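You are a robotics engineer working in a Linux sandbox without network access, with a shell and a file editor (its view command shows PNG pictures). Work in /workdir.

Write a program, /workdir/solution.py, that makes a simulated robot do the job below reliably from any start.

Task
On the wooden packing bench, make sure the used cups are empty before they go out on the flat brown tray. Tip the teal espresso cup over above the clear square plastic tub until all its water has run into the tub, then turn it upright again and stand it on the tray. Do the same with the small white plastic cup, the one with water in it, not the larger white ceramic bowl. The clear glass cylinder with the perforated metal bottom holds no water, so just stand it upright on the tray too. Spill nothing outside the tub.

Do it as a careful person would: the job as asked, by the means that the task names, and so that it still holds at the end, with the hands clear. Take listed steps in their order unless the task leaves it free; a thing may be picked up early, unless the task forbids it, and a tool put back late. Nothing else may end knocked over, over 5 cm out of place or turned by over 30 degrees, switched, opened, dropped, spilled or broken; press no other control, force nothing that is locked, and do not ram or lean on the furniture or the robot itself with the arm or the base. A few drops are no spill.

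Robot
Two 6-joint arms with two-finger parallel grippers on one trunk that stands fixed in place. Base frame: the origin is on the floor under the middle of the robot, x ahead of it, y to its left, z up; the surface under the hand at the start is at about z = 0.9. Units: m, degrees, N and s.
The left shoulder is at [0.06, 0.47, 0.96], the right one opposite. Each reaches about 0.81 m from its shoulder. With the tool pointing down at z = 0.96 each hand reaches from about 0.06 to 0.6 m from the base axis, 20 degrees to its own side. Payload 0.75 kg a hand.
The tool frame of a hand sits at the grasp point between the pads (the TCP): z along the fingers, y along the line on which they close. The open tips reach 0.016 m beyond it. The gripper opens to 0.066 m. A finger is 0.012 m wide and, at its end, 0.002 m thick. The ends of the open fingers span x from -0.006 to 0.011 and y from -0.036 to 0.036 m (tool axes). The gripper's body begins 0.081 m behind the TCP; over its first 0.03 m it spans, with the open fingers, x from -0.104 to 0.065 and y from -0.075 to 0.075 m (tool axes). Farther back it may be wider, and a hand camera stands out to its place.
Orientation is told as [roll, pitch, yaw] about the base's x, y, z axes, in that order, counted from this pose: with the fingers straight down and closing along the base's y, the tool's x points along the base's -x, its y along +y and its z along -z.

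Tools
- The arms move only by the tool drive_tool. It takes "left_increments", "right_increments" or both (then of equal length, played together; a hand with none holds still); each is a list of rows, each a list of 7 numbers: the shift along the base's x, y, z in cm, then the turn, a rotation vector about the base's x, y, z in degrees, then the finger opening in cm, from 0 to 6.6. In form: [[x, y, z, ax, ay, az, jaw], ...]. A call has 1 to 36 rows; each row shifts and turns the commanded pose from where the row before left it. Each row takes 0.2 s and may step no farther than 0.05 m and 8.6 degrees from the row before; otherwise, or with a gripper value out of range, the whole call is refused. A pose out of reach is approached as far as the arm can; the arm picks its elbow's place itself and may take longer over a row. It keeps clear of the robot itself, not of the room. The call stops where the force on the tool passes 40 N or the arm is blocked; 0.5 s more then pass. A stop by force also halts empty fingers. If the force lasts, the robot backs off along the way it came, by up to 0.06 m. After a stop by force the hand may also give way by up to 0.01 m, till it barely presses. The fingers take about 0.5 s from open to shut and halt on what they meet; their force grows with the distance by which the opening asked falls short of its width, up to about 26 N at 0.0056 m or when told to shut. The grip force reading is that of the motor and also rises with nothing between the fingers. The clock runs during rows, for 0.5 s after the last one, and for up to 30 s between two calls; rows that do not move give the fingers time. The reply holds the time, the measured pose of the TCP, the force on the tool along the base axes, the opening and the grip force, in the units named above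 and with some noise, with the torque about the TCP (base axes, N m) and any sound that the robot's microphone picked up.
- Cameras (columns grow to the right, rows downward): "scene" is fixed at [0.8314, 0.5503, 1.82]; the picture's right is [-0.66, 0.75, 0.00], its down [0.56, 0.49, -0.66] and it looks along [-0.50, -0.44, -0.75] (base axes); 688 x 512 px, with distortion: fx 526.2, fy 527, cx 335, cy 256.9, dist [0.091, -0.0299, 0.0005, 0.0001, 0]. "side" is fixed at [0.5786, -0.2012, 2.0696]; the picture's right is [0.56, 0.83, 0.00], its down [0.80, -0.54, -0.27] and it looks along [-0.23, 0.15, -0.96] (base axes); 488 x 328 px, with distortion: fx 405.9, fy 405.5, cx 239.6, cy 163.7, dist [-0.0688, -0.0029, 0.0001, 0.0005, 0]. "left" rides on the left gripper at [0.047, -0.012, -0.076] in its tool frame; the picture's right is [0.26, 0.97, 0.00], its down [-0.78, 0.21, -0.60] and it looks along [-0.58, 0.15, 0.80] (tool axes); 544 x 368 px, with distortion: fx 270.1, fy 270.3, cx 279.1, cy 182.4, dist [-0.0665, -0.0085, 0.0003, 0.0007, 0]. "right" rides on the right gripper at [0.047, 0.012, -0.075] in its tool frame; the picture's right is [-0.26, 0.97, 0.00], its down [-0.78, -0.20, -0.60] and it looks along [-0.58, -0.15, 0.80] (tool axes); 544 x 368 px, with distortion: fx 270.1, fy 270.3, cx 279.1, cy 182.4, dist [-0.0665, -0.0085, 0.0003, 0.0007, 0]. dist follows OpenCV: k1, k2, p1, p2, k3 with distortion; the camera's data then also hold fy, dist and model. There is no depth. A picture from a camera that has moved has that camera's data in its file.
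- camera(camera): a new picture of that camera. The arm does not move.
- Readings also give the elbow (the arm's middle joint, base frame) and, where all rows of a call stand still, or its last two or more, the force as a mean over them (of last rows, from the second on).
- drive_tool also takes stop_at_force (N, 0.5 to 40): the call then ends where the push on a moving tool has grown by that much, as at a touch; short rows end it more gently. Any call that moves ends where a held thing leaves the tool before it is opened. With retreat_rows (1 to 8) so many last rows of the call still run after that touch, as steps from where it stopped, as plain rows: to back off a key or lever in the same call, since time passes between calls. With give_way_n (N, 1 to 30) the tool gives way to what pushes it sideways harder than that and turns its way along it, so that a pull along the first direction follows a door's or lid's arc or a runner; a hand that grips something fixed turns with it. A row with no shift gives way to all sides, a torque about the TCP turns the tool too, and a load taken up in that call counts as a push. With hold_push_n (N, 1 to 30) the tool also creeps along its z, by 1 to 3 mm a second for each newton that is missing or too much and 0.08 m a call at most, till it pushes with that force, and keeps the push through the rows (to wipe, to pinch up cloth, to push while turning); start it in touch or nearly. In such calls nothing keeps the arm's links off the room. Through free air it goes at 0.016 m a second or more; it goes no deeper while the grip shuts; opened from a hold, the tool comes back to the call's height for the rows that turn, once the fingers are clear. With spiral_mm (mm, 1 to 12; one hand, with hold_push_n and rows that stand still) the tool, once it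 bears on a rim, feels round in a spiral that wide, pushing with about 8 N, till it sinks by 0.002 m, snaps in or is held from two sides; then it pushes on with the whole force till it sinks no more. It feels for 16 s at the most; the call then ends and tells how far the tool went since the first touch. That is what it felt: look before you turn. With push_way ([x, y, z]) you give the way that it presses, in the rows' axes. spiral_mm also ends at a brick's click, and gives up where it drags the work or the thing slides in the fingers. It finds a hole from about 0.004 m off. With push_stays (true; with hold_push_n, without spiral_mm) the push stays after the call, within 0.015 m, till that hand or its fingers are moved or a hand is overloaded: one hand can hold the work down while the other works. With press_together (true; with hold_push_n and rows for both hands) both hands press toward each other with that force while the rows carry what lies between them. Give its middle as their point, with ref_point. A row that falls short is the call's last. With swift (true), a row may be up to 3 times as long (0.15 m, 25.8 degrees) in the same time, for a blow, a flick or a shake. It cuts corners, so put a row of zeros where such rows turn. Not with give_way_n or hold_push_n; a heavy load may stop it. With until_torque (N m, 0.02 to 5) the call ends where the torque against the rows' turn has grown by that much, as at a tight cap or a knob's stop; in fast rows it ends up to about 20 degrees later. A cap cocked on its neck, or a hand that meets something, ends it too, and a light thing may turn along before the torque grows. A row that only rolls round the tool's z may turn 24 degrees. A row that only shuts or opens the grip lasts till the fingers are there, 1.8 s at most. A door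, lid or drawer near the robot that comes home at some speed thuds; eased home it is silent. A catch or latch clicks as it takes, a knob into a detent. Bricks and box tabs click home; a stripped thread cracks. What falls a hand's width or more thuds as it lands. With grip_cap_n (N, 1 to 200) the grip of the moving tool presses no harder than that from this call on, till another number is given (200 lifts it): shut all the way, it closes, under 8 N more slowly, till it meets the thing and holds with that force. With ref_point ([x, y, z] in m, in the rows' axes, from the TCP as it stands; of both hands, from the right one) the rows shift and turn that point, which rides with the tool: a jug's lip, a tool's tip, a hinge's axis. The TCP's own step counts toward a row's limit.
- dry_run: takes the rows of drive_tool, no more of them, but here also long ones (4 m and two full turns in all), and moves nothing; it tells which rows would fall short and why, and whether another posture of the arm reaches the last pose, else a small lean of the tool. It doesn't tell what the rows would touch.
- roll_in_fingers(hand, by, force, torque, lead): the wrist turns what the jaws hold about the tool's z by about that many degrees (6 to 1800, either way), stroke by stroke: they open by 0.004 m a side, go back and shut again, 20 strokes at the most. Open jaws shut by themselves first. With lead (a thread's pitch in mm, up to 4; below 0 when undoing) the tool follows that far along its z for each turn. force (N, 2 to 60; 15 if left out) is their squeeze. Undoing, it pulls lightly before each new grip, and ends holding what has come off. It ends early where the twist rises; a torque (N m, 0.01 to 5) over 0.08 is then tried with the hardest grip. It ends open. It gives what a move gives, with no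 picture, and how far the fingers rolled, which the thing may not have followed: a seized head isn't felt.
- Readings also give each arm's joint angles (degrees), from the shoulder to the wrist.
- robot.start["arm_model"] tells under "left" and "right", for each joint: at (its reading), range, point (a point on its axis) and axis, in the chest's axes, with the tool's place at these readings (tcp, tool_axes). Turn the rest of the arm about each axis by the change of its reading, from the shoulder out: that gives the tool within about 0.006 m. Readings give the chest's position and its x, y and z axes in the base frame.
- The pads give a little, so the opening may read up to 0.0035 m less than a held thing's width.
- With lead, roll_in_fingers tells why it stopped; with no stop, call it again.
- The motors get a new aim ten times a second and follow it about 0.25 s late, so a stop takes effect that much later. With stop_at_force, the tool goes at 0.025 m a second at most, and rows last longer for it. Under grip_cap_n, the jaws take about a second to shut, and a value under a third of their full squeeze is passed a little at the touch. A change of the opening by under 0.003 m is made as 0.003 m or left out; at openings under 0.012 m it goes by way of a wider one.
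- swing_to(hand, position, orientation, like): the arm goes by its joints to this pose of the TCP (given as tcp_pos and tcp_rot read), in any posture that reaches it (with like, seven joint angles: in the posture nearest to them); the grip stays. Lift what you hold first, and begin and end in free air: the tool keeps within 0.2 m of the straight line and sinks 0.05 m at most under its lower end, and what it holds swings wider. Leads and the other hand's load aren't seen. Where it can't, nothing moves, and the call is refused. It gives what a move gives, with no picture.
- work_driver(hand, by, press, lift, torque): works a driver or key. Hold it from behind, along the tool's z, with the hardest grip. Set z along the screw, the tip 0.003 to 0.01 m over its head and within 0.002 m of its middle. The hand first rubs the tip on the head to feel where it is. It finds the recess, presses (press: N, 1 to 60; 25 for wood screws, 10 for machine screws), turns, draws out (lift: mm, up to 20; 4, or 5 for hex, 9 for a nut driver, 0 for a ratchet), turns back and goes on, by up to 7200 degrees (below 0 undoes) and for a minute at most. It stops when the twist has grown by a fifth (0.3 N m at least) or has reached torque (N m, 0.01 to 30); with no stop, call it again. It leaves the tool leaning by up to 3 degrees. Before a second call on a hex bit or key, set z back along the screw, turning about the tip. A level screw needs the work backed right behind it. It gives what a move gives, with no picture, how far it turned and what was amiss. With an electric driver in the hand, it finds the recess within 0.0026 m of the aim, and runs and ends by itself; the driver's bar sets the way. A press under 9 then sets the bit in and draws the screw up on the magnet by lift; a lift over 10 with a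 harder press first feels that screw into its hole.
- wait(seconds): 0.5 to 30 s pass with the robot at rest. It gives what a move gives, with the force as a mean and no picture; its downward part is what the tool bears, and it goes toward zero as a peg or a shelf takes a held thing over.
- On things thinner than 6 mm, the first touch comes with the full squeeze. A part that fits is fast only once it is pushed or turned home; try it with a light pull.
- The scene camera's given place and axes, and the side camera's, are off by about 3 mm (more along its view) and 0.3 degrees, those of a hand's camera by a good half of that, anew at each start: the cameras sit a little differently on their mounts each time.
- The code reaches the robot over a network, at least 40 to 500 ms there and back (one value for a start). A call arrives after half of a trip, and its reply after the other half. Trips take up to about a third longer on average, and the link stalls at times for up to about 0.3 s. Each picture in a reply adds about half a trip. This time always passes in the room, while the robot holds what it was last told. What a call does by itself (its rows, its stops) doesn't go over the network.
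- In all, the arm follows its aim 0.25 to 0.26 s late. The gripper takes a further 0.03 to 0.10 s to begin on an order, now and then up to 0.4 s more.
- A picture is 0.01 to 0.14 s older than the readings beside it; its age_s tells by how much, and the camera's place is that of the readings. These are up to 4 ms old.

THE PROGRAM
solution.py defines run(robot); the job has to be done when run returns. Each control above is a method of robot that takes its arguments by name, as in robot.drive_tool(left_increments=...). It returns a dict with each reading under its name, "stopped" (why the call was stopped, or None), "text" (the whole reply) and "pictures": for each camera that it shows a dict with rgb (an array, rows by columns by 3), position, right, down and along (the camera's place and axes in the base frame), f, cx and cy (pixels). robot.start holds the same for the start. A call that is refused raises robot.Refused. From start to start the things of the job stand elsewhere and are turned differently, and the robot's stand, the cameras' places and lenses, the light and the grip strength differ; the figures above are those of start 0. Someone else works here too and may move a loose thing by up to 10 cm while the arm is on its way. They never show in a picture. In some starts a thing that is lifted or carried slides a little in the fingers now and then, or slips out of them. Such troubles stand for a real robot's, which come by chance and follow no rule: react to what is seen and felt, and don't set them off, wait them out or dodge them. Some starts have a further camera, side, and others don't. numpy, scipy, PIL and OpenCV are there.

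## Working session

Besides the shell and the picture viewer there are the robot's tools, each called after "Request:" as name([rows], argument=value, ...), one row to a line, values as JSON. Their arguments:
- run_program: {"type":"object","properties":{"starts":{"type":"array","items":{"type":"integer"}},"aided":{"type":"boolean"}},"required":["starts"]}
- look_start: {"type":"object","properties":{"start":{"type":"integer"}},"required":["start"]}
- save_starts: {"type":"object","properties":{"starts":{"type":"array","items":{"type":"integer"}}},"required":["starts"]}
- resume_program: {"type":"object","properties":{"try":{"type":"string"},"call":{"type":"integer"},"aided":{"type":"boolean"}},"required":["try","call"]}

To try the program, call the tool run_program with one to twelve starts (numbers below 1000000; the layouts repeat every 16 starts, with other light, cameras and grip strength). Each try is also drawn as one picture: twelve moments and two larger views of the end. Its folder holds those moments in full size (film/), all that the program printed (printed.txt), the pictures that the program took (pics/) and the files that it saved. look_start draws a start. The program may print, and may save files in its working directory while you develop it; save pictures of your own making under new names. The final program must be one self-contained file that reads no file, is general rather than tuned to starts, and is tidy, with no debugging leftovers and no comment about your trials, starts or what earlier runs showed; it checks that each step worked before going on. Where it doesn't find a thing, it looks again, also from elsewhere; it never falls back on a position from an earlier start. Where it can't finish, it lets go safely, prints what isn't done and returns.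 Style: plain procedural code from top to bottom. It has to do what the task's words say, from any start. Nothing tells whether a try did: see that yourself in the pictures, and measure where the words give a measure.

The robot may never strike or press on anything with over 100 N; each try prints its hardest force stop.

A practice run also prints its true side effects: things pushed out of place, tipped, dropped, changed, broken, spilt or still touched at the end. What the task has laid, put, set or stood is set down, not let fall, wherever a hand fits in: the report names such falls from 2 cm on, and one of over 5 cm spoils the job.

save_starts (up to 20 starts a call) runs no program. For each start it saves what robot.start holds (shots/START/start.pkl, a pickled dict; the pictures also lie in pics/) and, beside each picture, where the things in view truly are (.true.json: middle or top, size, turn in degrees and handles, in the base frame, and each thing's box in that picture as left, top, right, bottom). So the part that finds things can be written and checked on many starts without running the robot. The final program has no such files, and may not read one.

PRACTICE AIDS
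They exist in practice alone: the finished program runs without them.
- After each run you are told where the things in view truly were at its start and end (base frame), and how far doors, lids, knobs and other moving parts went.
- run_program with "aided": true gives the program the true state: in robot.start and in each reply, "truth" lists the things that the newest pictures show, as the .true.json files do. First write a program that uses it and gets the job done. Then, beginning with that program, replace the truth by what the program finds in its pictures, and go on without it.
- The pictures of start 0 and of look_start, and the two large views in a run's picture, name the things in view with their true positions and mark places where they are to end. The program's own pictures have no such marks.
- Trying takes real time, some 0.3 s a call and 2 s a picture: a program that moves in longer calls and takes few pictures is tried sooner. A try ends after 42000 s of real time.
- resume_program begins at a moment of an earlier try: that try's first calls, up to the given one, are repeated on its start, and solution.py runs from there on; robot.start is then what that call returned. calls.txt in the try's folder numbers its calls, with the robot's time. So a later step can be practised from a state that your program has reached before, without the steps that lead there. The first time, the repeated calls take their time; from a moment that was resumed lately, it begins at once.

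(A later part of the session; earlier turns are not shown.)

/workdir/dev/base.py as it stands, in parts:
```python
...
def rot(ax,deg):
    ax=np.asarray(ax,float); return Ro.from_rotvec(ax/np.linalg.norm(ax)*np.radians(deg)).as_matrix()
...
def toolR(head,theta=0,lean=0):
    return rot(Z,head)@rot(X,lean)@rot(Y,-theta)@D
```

View /workdir/dev/m2.png

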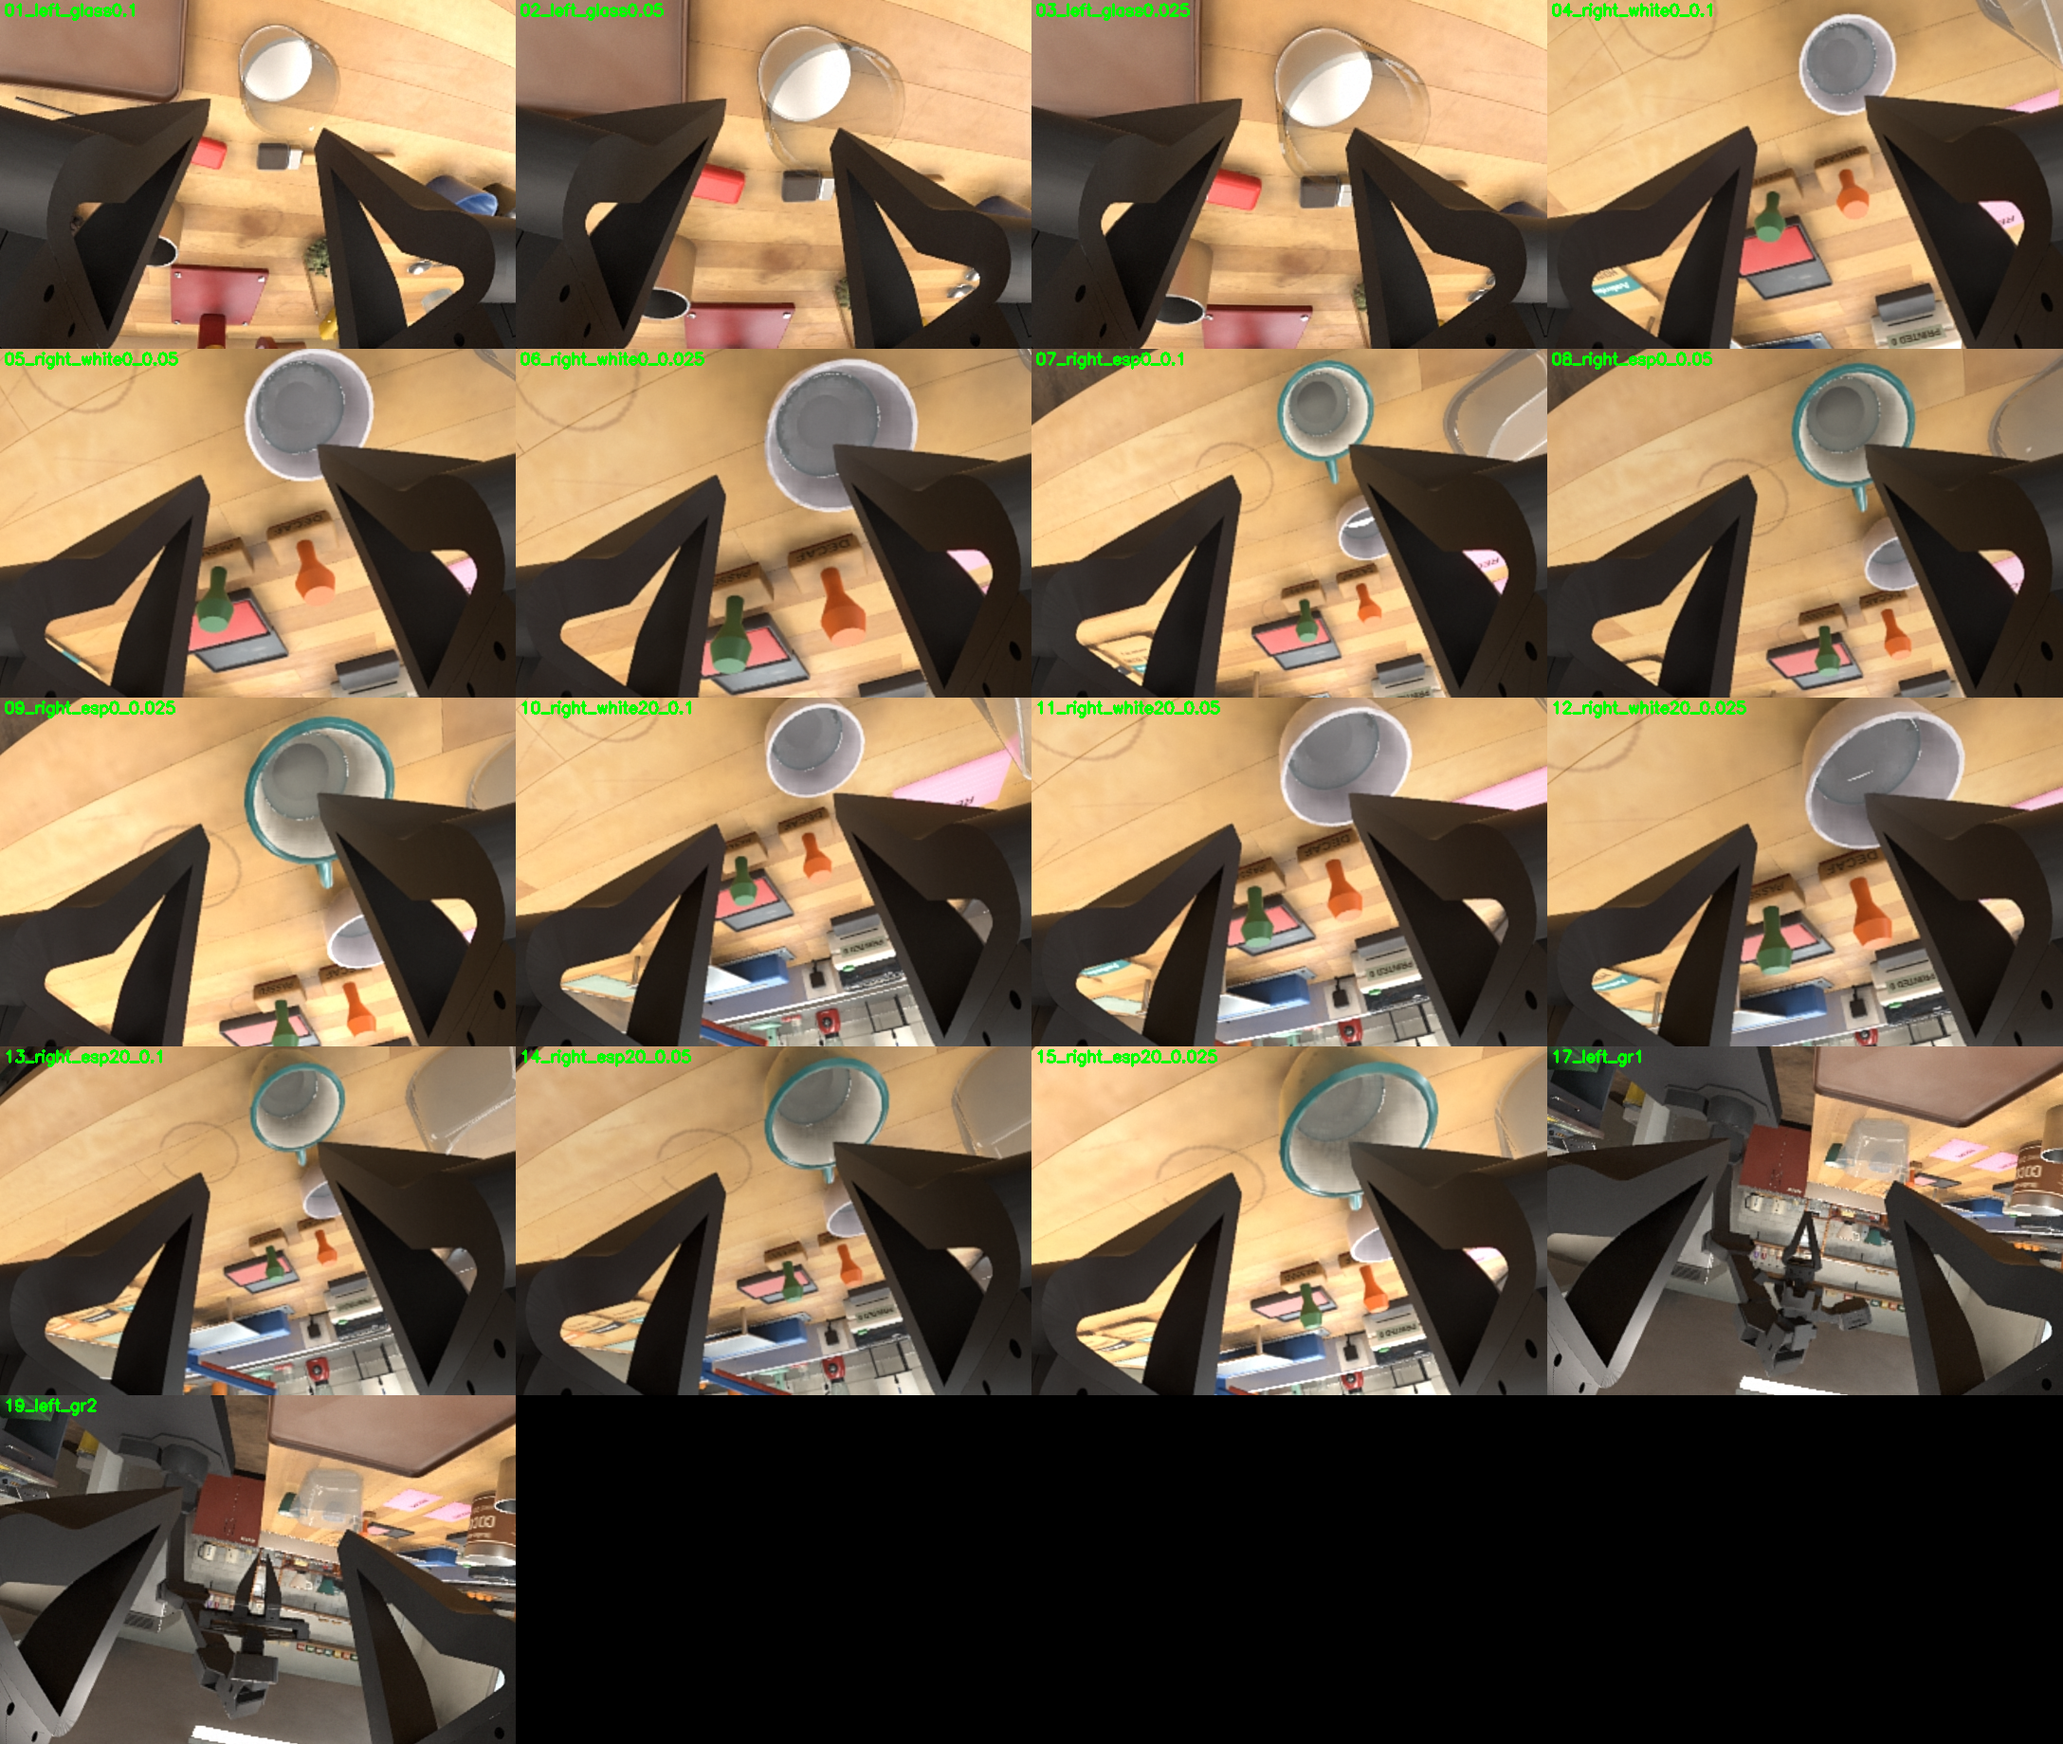

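View /workdir/dev/m1.png

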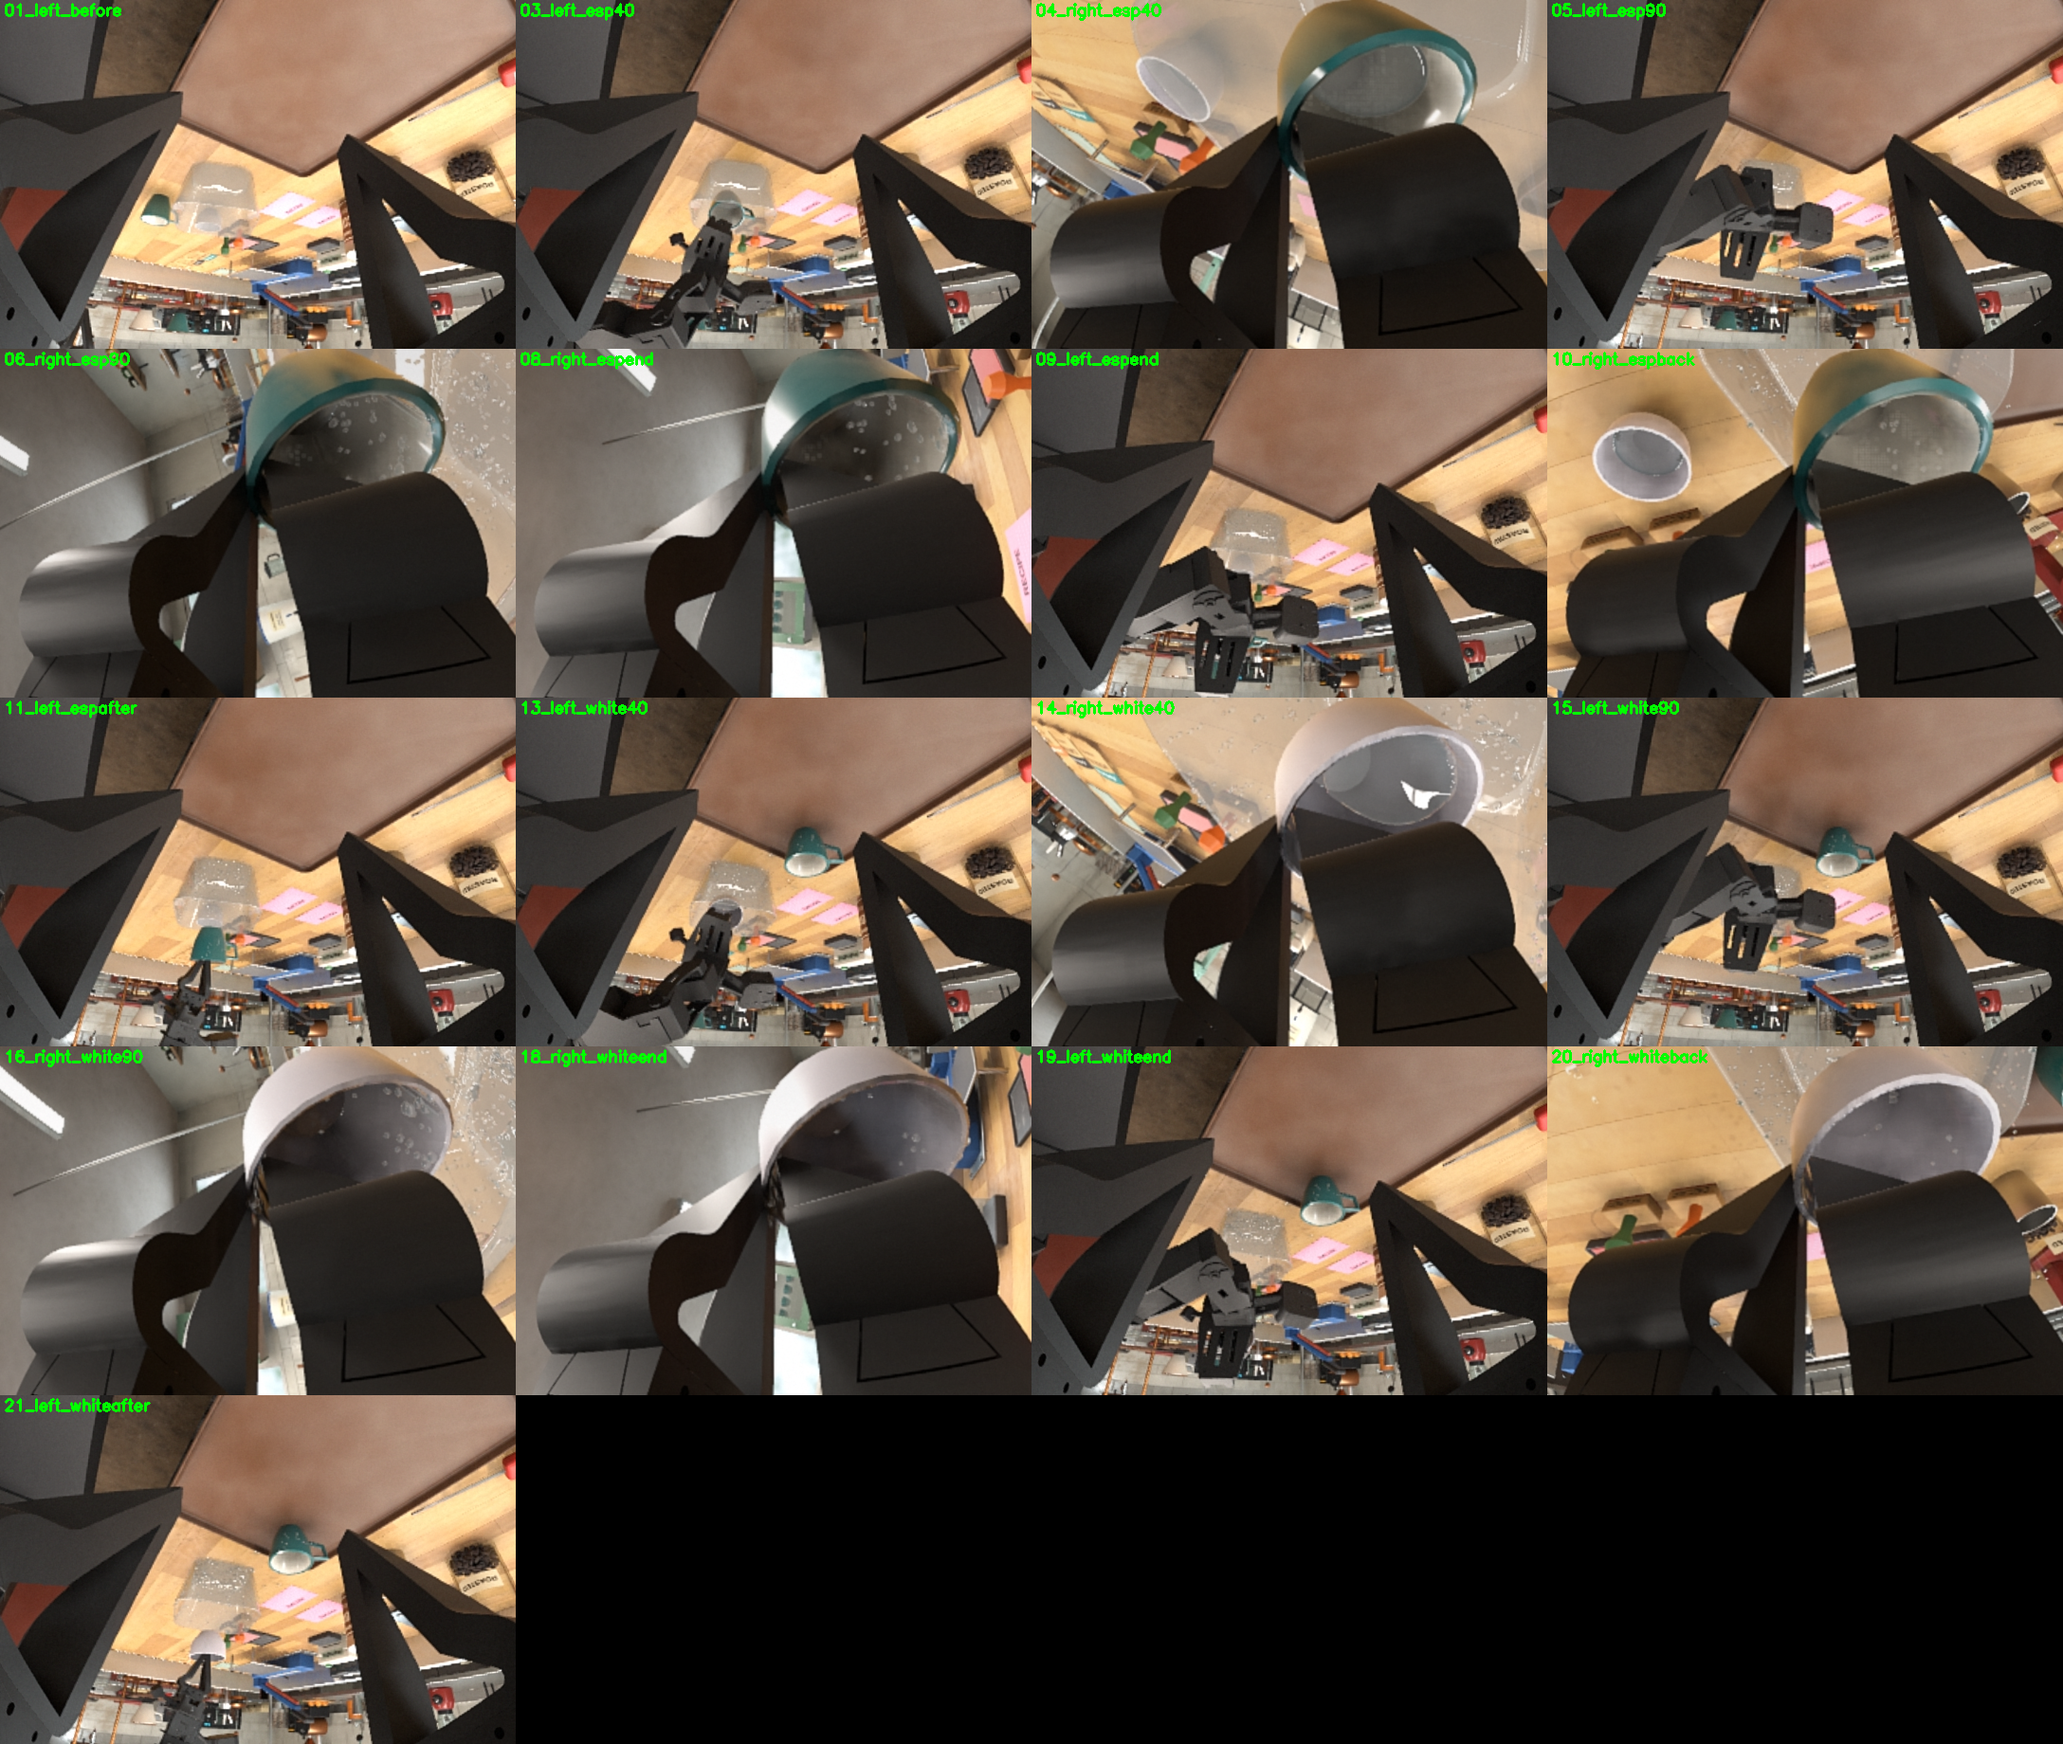

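```bash
cd /workdir; cat > dev/t5.py <<'E'
import glob,pickle,sys,numpy as np
from base import *
for run in ('005','006'):
  for f in sorted(glob.glob(f'/workdir/runs/{run}_start2/snap_*.pkl')):
    d=pickle.load(open(f,'rb')); r=d['r']; tag=d['tag']
    if d['cam']!='right' and not (run=='006' and d['cam']=='scene'): continue
    nm='espresso cup' if tag.startswith('esp') else 'powder measure'
    t=[x for x in d['truth'] if x['name']==nm]
    if not t: continue
    t=t[0]
    p=np.array(r['right_tcp_pos']); R=Ro.from_euler('xyz',r['right_tcp_rot'],degrees=True).as_matrix()@D
    esp=nm[0]=='e'
    T=toolR(0,20,8 if esp else 0); C=R@T.T
    rim=p-C@np.array([0,-(.028 if esp else .031),-.002])
    cen=rim-C@Z*(.028 if esp else .0225)+(C@rot(Z,-6)@X*.0135 if esp else 0)
    tub=[x for x in d['truth'] if x['name']=='food tub']
    print(run,tag.ljust(10),'err',np.round((np.array(t['centre'])-cen)*1000),'in cup',np.round(C.T@(np.array(t['centre'])-cen)*1000),'tilt',t['tilt'],round(np.degrees(np.arccos(C[2,2])),1),t['foot_top_z'],r['right_joint angles'],tub and (tub[0]['centre'],tub[0]['yaw']))
E
cd dev; python3 t5.py; python3 -c "
import pickle;d=pickle.load(open('/workdir/shots/2/start.pkl','rb'));print(d.keys());print(d['arm_model'])"; cat ../runs/006_start2/calls.txt | cut -c1-100 | head -70
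```

```text
005 esppre     err [ 28.  11. -71.] in cup [ 29.  11. -71.] tilt 0 0.8 [0.9, 0.956] [-9.3, -24.4, 0.0, 123.2, 12.0, 63.7, -11.6] ([0.449, -0.272, 0.947], -67.0)
005 espat      err [-0. -1. -1.] in cup [-0. -1. -1.] tilt 0 0.5 [0.9, 0.956] [-5.4, -15.8, 0.0, 130.4, 12.8, 46.2, -11.2] ([0.449, -0.272, 0.947], -67.0)
005 espshut    err [1. 2. 1.] in cup [1. 2. 1.] tilt 2 0.3 [0.9, 0.959] [-5.4, -15.7, 0.0, 130.5, 12.8, 46.2, -11.2] ([0.449, -0.272, 0.947], -67.0)
005 espup      err [-0.  5.  2.] in cup [-0.  5.  2.] tilt 4 1.9 [1.017, 1.08] [-5.5, -19.2, 0.0, 109.7, 10.0, 72.3, -5.6] ([0.449, -0.272, 0.947], -67.0)
005 espover    err [-0.  0.  6.] in cup [0. 0. 6.] tilt 5 1.2 [1.017, 1.082] [11.9, 8.9, 0.0, 79.7, 18.6, 78.5, -35.0] ([0.449, -0.272, 0.947], -67.0)
005 esp30      err [-2. -2. -2.] in cup [-3.  2. -2.] tilt 26 29.1 [0.99, 1.072] [26.1, 3.4, 0.0, 88.5, -12.7, 63.1, -22.5] ([0.449, -0.272, 0.947], -67.0)
005 esp45      err [-2. -5. -7.] in cup [-5.  4. -6.] tilt 42 45.4 [0.994, 1.085] [34.3, -1.7, 0.0, 97.4, -34.5, 57.5, -8.1] ([0.449, -0.272, 0.947], -67.0)
005 esp60      err [ -2. -10. -10.] in cup [-9.  6. -9.] tilt 57 60.3 [0.997, 1.088] [41.6, -2.4, 0.0, 104.1, -55.9, 57.9, 6.5] ([0.449, -0.272, 0.947], -67.0)
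005 esp75      err [ -2. -15. -11.] in cup [-12.   8. -11.] tilt 72 75.3 [1.014, 1.101] [48.0, -2.4, 0.0, 110.3, -75.3, 63.7, 20.0] ([0.449, -0.272, 0.947], -67.0)
005 esp90      err [  0. -18. -11.] in cup [-13.  10. -12.] tilt 87 90.0 [1.024, 1.098] [52.5, 2.6, 0.0, 113.8, -90.1, 73.2, 28.6] ([0.449, -0.272, 0.947], -67.0)
005 esp105     err [  1. -21. -10.] in cup [-15.  14. -12.] tilt 102 105.1 [1.041, 1.121] [55.2, 6.6, 0.0, 116.6, -102.0, 83.9, 31.9] ([0.449, -0.272, 0.947], -67.0)
005 esp115     err [  3. -23.  -9.] in cup [-15.  16. -12.] tilt 112 115.2 [1.053, 1.139] [55.7, 9.2, 0.0, 118.5, -110.3, 90.2, 33.2] ([0.449, -0.272, 0.947], -67.0)
005 espend     err [  3. -23.  -9.] in cup [-15.  16. -13.] tilt 112 115.3 [1.053, 1.139] [55.7, 9.2, 0.0, 118.6, -110.3, 90.3, 33.2] ([0.449, -0.272, 0.947], -67.0)
005 espback    err [-1.  1.  5.] in cup [0. 1. 5.] tilt 4 1.1 [1.013, 1.074] [13.1, 10.3, 0.0, 78.4, 16.5, 79.1, -33.2] ([0.449, -0.272, 0.947], -67.0)
005 espdown    err [ 1. -3.  5.] in cup [-1. -2.  5.] tilt 5 1.0 [0.903, 0.965] [39.6, 18.9, 0.0, 87.5, 12.2, 54.0, -10.7] ([0.449, -0.272, 0.947], -67.0)
005 espopen    err [-0.  0.  9.] in cup [-0.  0.  9.] tilt 0 0.2 [0.904, 0.96] [39.6, 19.5, 0.0, 87.7, 12.2, 54.0, -10.7] ([0.449, -0.272, 0.947], -67.0)
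005 whitepre   err [ 31.   0. -79.] in cup [ 30.  -0. -79.] tilt 0 0.4 [0.9, 0.945] [1.9, -2.8, 0.0, 103.0, -0.5, 59.6, 1.9] ([0.449, -0.272, 0.947], -67.0)
005 whiteat    err [2. 1. 4.] in cup [2. 1. 4.] tilt 0 0.6 [0.9, 0.945] [1.8, 7.3, 0.0, 106.6, -1.1, 46.7, 2.7] ([0.449, -0.272, 0.947], -67.0)
005 whiteshut  err [-0. -5.  3.] in cup [-0. -5.  3.] tilt 0 0.5 [0.9, 0.945] [2.0, 7.4, 0.0, 106.5, -1.3, 46.7, 3.3] ([0.449, -0.272, 0.947], -67.0)
005 whiteup    err [-0. -3.  3.] in cup [-1. -3.  3.] tilt 2 2.3 [1.014, 1.061] [1.9, 4.7, 0.0, 87.0, -0.9, 70.7, 2.1] ([0.449, -0.272, 0.947], -67.0)
005 whiteover  err [ 3. -4.  6.] in cup [-1. -4.  6.] tilt 5 1.7 [1.04, 1.092] [14.5, 6.3, 0.0, 81.1, 12.0, 74.7, -32.8] ([0.449, -0.272, 0.947], -67.0)
005 white30    err [-0. -5.  1.] in cup [-4. -3. -1.] tilt 30 29.6 [0.995, 1.075] [29.3, 1.9, 0.0, 92.8, -23.5, 59.5, -16.5] ([0.449, -0.272, 0.947], -67.0)
005 white45    err [-1. -9. -3.] in cup [-7. -2. -5.] tilt 46 45.4 [1.003, 1.091] [36.8, -1.8, 0.0, 100.3, -45.9, 56.9, -0.7] ([0.449, -0.272, 0.947], -67.0)
005 white60    err [ -1. -12.  -4.] in cup [-10.  -0.  -8.] tilt 61 60.2 [1.003, 1.095] [43.5, -1.7, 0.0, 107.1, -66.8, 59.7, 14.3] ([0.449, -0.272, 0.947], -67.0)
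005 white75    err [ -2. -15.  -5.] in cup [-12.   3. -10.] tilt 76 75.1 [1.015, 1.104] [49.3, -0.2, 0.0, 112.6, -83.8, 68.2, 25.4] ([0.449, -0.272, 0.947], -67.0)
005 white90    err [ -2. -17.  -5.] in cup [-14.   5. -11.] tilt 92 90.2 [1.024, 1.106] [52.5, 5.2, 0.0, 115.5, -97.4, 78.4, 31.6] ([0.449, -0.272, 0.947], -67.0)
005 white105   err [ -1. -20.  -4.] in cup [-15.   7. -11.] tilt 107 105.0 [1.042, 1.132] [54.2, 8.8, 0.0, 118.2, -109.2, 88.6, 34.3] ([0.449, -0.272, 0.947], -67.0)
005 white115   err [ -0. -21.  -4.] in cup [-15.  10. -11.] tilt 117 115.1 [1.052, 1.145] [54.2, 12.0, 0.0, 119.7, -117.0, 95.6, 34.9] ([0.449, -0.272, 0.947], -67.0)
005 whiteend   err [  0. -20.  -4.] in cup [-15.  10. -11.] tilt 117 115.4 [1.051, 1.144] [54.2, 12.2, 0.0, 119.8, -117.2, 95.9, 34.9] ([0.449, -0.272, 0.947], -67.0)
005 whiteback  err [ 3. -3.  6.] in cup [-1. -4.  6.] tilt 2 1.6 [1.023, 1.07] [15.5, 7.7, 0.0, 82.0, 9.3, 74.4, -31.9] ([0.449, -0.272, 0.947], -67.0)
005 whitedown  err [ 4. -7.  6.] in cup [-3. -7.  6.] tilt 1 0.7 [0.903, 0.95] [48.6, 11.2, 0.0, 101.1, 1.5, 47.1, -4.5] ([0.449, -0.272, 0.947], -67.0)
005 whiteopen  err [ 9. -4. 13.] in cup [  2. -10.  13.] tilt 0 1.0 [0.904, 0.949] [48.9, 11.8, 0.0, 101.4, 1.5, 47.9, -4.5] ([0.449, -0.272, 0.947], -67.0)
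006 before     err [ 207.   12. -216.] in cup [ 269.   12. -131.] tilt 0 20.3 [0.9, 0.945] [0.3, -19.3, 0.0, 90.7, -0.3, 108.9, -0.1] ([0.449, -0.272, 0.947], -67.0)
006 esp40      err [-5. -2. -5.] in cup [-5.  3. -4.] tilt 34 39.9 [0.924, 1.005] [40.9, 9.0, 0.0, 96.4, -38.0, 73.5, 30.9] ([0.449, -0.272, 0.947], -67.0)
006 esp90      err [ -4. -11. -10.] in cup [ -7.  10. -10.] tilt 85 91.2 [0.959, 1.026] [55.6, 29.1, 0.0, 88.9, -73.9, 104.9, 33.2] ([0.449, -0.272, 0.947], -67.0)
006 esp90      err [ -3. -11. -10.] in cup [ -6.  10. -10.] tilt 85 91.2 [0.959, 1.026] [55.6, 29.1, 0.0, 88.9, -73.9, 104.9, 33.2] ([0.449, -0.272, 0.947], -67.0)
006 espend     err [  0. -15. -13.] in cup [-4. 17. -8.] tilt 108 113.7 [1.07, 1.149] [54.3, 25.5, 0.0, 88.6, -97.5, 112.9, 16.8] ([0.449, -0.272, 0.947], -67.0)
006 espback    err [-0.  2.  6.] in cup [-0.  2.  6.] tilt 7 3.5 [1.0, 1.066] [16.3, 1.8, 0.0, 90.8, 6.6, 70.7, 2.0] ([0.449, -0.272, 0.947], -67.0)
006 espafter   err [-0.  2.  6.] in cup [-0.  2.  6.] tilt 7 3.5 [1.0, 1.066] [16.3, 1.8, 0.0, 90.8, 6.6, 70.7, 2.0] ([0.449, -0.272, 0.947], -67.0)
006 white40    err [ -4. -10.  -3.] in cup [-7. -4. -8.] tilt 42 40.8 [0.927, 1.015] [43.6, 10.7, 0.0, 96.9, -46.0, 76.8, 32.9] ([0.452, -0.284, 0.947], -73.0)
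006 white90    err [ -3. -14.  -3.] in cup [ -7.   3. -13.] tilt 94 91.5 [0.958, 1.042] [55.6, 31.6, 0.0, 89.5, -80.3, 108.1, 31.8] ([0.452, -0.284, 0.947], -73.0)
006 white90    err [ -3. -14.  -3.] in cup [ -7.   3. -13.] tilt 94 91.5 [0.958, 1.042] [55.6, 31.6, 0.0, 89.5, -80.3, 108.1, 31.8] ([0.452, -0.284, 0.947], -73.0)
006 whiteend   err [ -0. -16.  -5.] in cup [ -5.  11. -12.] tilt 117 114.7 [1.069, 1.161] [53.5, 26.9, 0.0, 91.4, -105.0, 114.7, 14.4] ([0.452, -0.284, 0.947], -73.0)
006 whiteback  err [-1. -4.  2.] in cup [-2. -4.  2.] tilt 3 2.6 [1.012, 1.061] [20.0, 1.7, 0.0, 90.7, -2.8, 70.1, 5.7] ([0.452, -0.284, 0.947], -73.0)
006 whiteafter err [-1. -4.  2.] in cup [-2. -4.  2.] tilt 3 2.6 [1.012, 1.061] [20.0, 1.7, 0.0, 90.7, -2.8, 70.1, 5.7] ([0.452, -0.284, 0.947], -73.0)
dict_keys(['stopped', 'text', 'time_s', 'left_tcp_pos', 'left_tcp_rot', 'left_contact_force', 'left_ft_torque', 'left_finger_gap', 'left_gripper_force', 'left_joint angles', 'left_elbow', 'right_tcp_pos', 'right_tcp_rot', 'right_contact_force', 'right_ft_torque', 'right_finger_gap', 'right_gripper_force', 'right_joint angles', 'right_elbow', 'chest position', 'chest axes', 'pictures', 'arm_model'])
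{'left': {'at': [0.14, -19.2, 0.0, 90.8, -0.07, 108.94, 0.09], 'range': [[-175.0, 175.0], [-104.0, 70.0], [0.0, 0.0], [2.0, 178.0], [-175.0, 175.0], [-105.0, 126.0], [-175.0, 175.0]], 'point': [[0.06, 0.47, -0.0481], [0.06, 0.47, 0.0], [0.06, 0.47, 0.0], [0.0176, 0.4701, 0.3029], [0.2074, 0.4696, 0.366], [0.3022, 0.4694, 0.3976], [0.3013, 0.4695, 0.2929]], 'axis': [[0.0, 0.0, -1.0], [0.0025, 1.0, 0.0], [0.0, 0.0, 0.0], [0.0025, 1.0, 0.0], [-0.9489, 0.0024, -0.3157], [0.0021, 1.0, 0.0011], [0.0093, -0.0012, 1.0]], 'slides': [False, False, False, False, False, False, False], 'tcp': [0.3005, 0.4696, 0.1979], 'tool_axes': [[-1.0, -0.0003, 0.0086], [-0.0003, 1.0, 0.0012], [-0.0086, 0.0012, -1.0]]}, 'right': {'at': [0.08, -19.27, 0.0, 90.74, -0.18, 108.92, -0.19], 'range': [[-175.0, 175.0], [-104.0, 70.0], [0.0, 0.0], [2.0, 178.0], [-175.0, 175.0], [-105.0, 126.0], [-175.0, 175.0]], 'point': [[0.06, -0.47, -0.048], [0.06, -0.47, 0.0], [0.06, -0.47, 0.0], [0.0172, -0.4701, 0.3028], [0.2069, -0.4698, 0.3664], [0.3017, -0.4697, 0.3982], [0.301, -0.47, 0.2934]], 'axis': [[0.0, 0.0, 1.0], [-0.0014, 1.0, 0.0], [0.0, 0.0, 0.0], [-0.0014, 1.0, 0.0], [0.9482, 0.0013, 0.3177], [-0.0004, 1.0, -0.0029], [-0.0069, -0.0029, -1.0]], 'slides': [False, False, False, False, False, False, False], 'tcp': [0.3004, -0.4703, 0.1984], 'tool_axes': [[-1.0, -0.0028, 0.0061], [-0.0028, 1.0, -0.0029], [-0.0061, -0.0029, -1.0]]}}
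1 5.8 s drive_tool
2 5.9 s camera
3 6.0 s camera
4 8.6 s drive_tool
5 11.7 s drive_tool
6 12.7 s drive_tool
7 14.1 s drive_tool
8 17.7 s drive_tool
9 22.0 s drive_tool
10 23.0 s drive_tool
11 27.6 s drive_tool
12 28.6 s drive_tool
13 28.7 s camera
14 28.8 s camera
15 36.2 s drive_tool
16 36.3 s camera
17 36.4 s camera
18 36.5 s camera
19 39.1 s wait
20 42.1 s drive_tool
21 45.0 s drive_tool
22 47.6 s wait
23 47.6 s camera
24 47.8 s camera
25 53.0 s drive_tool
26 53.0 s camera
27 53.1 s camera
28 53.2 s camera
29 56.6 s drive_tool
30 58.6 s drive_tool
31 62.4 s drive_tool
32 63.8 s drive_tool
33 65.2 s drive_tool
34 67.9 s drive_tool
35 72.7 s drive_tool
36 74.9 s drive_tool
37 78.2 s drive_tool
38 79.2 s drive_tool
39 80.6 s drive_tool
40 84.2 s drive_tool
41 88.3 s drive_tool
42 89.3 s drive_tool
43 94.1 s drive_tool
44 95.2 s drive_tool
45 95.2 s camera
46 95.3 s camera
47 102.7 s drive_tool
48 102.8 s camera
49 102.9 s camera
50 103.0 s camera
51 105.6 s wait
52 108.5 s drive_tool
53 111.5 s drive_tool
54 114.1 s wait
55 114.1 s camera
56 114.2 s camera
57 119.5 s drive_tool
58 119.5 s camera
59 119.6 s camera
60 119.7 s camera
```

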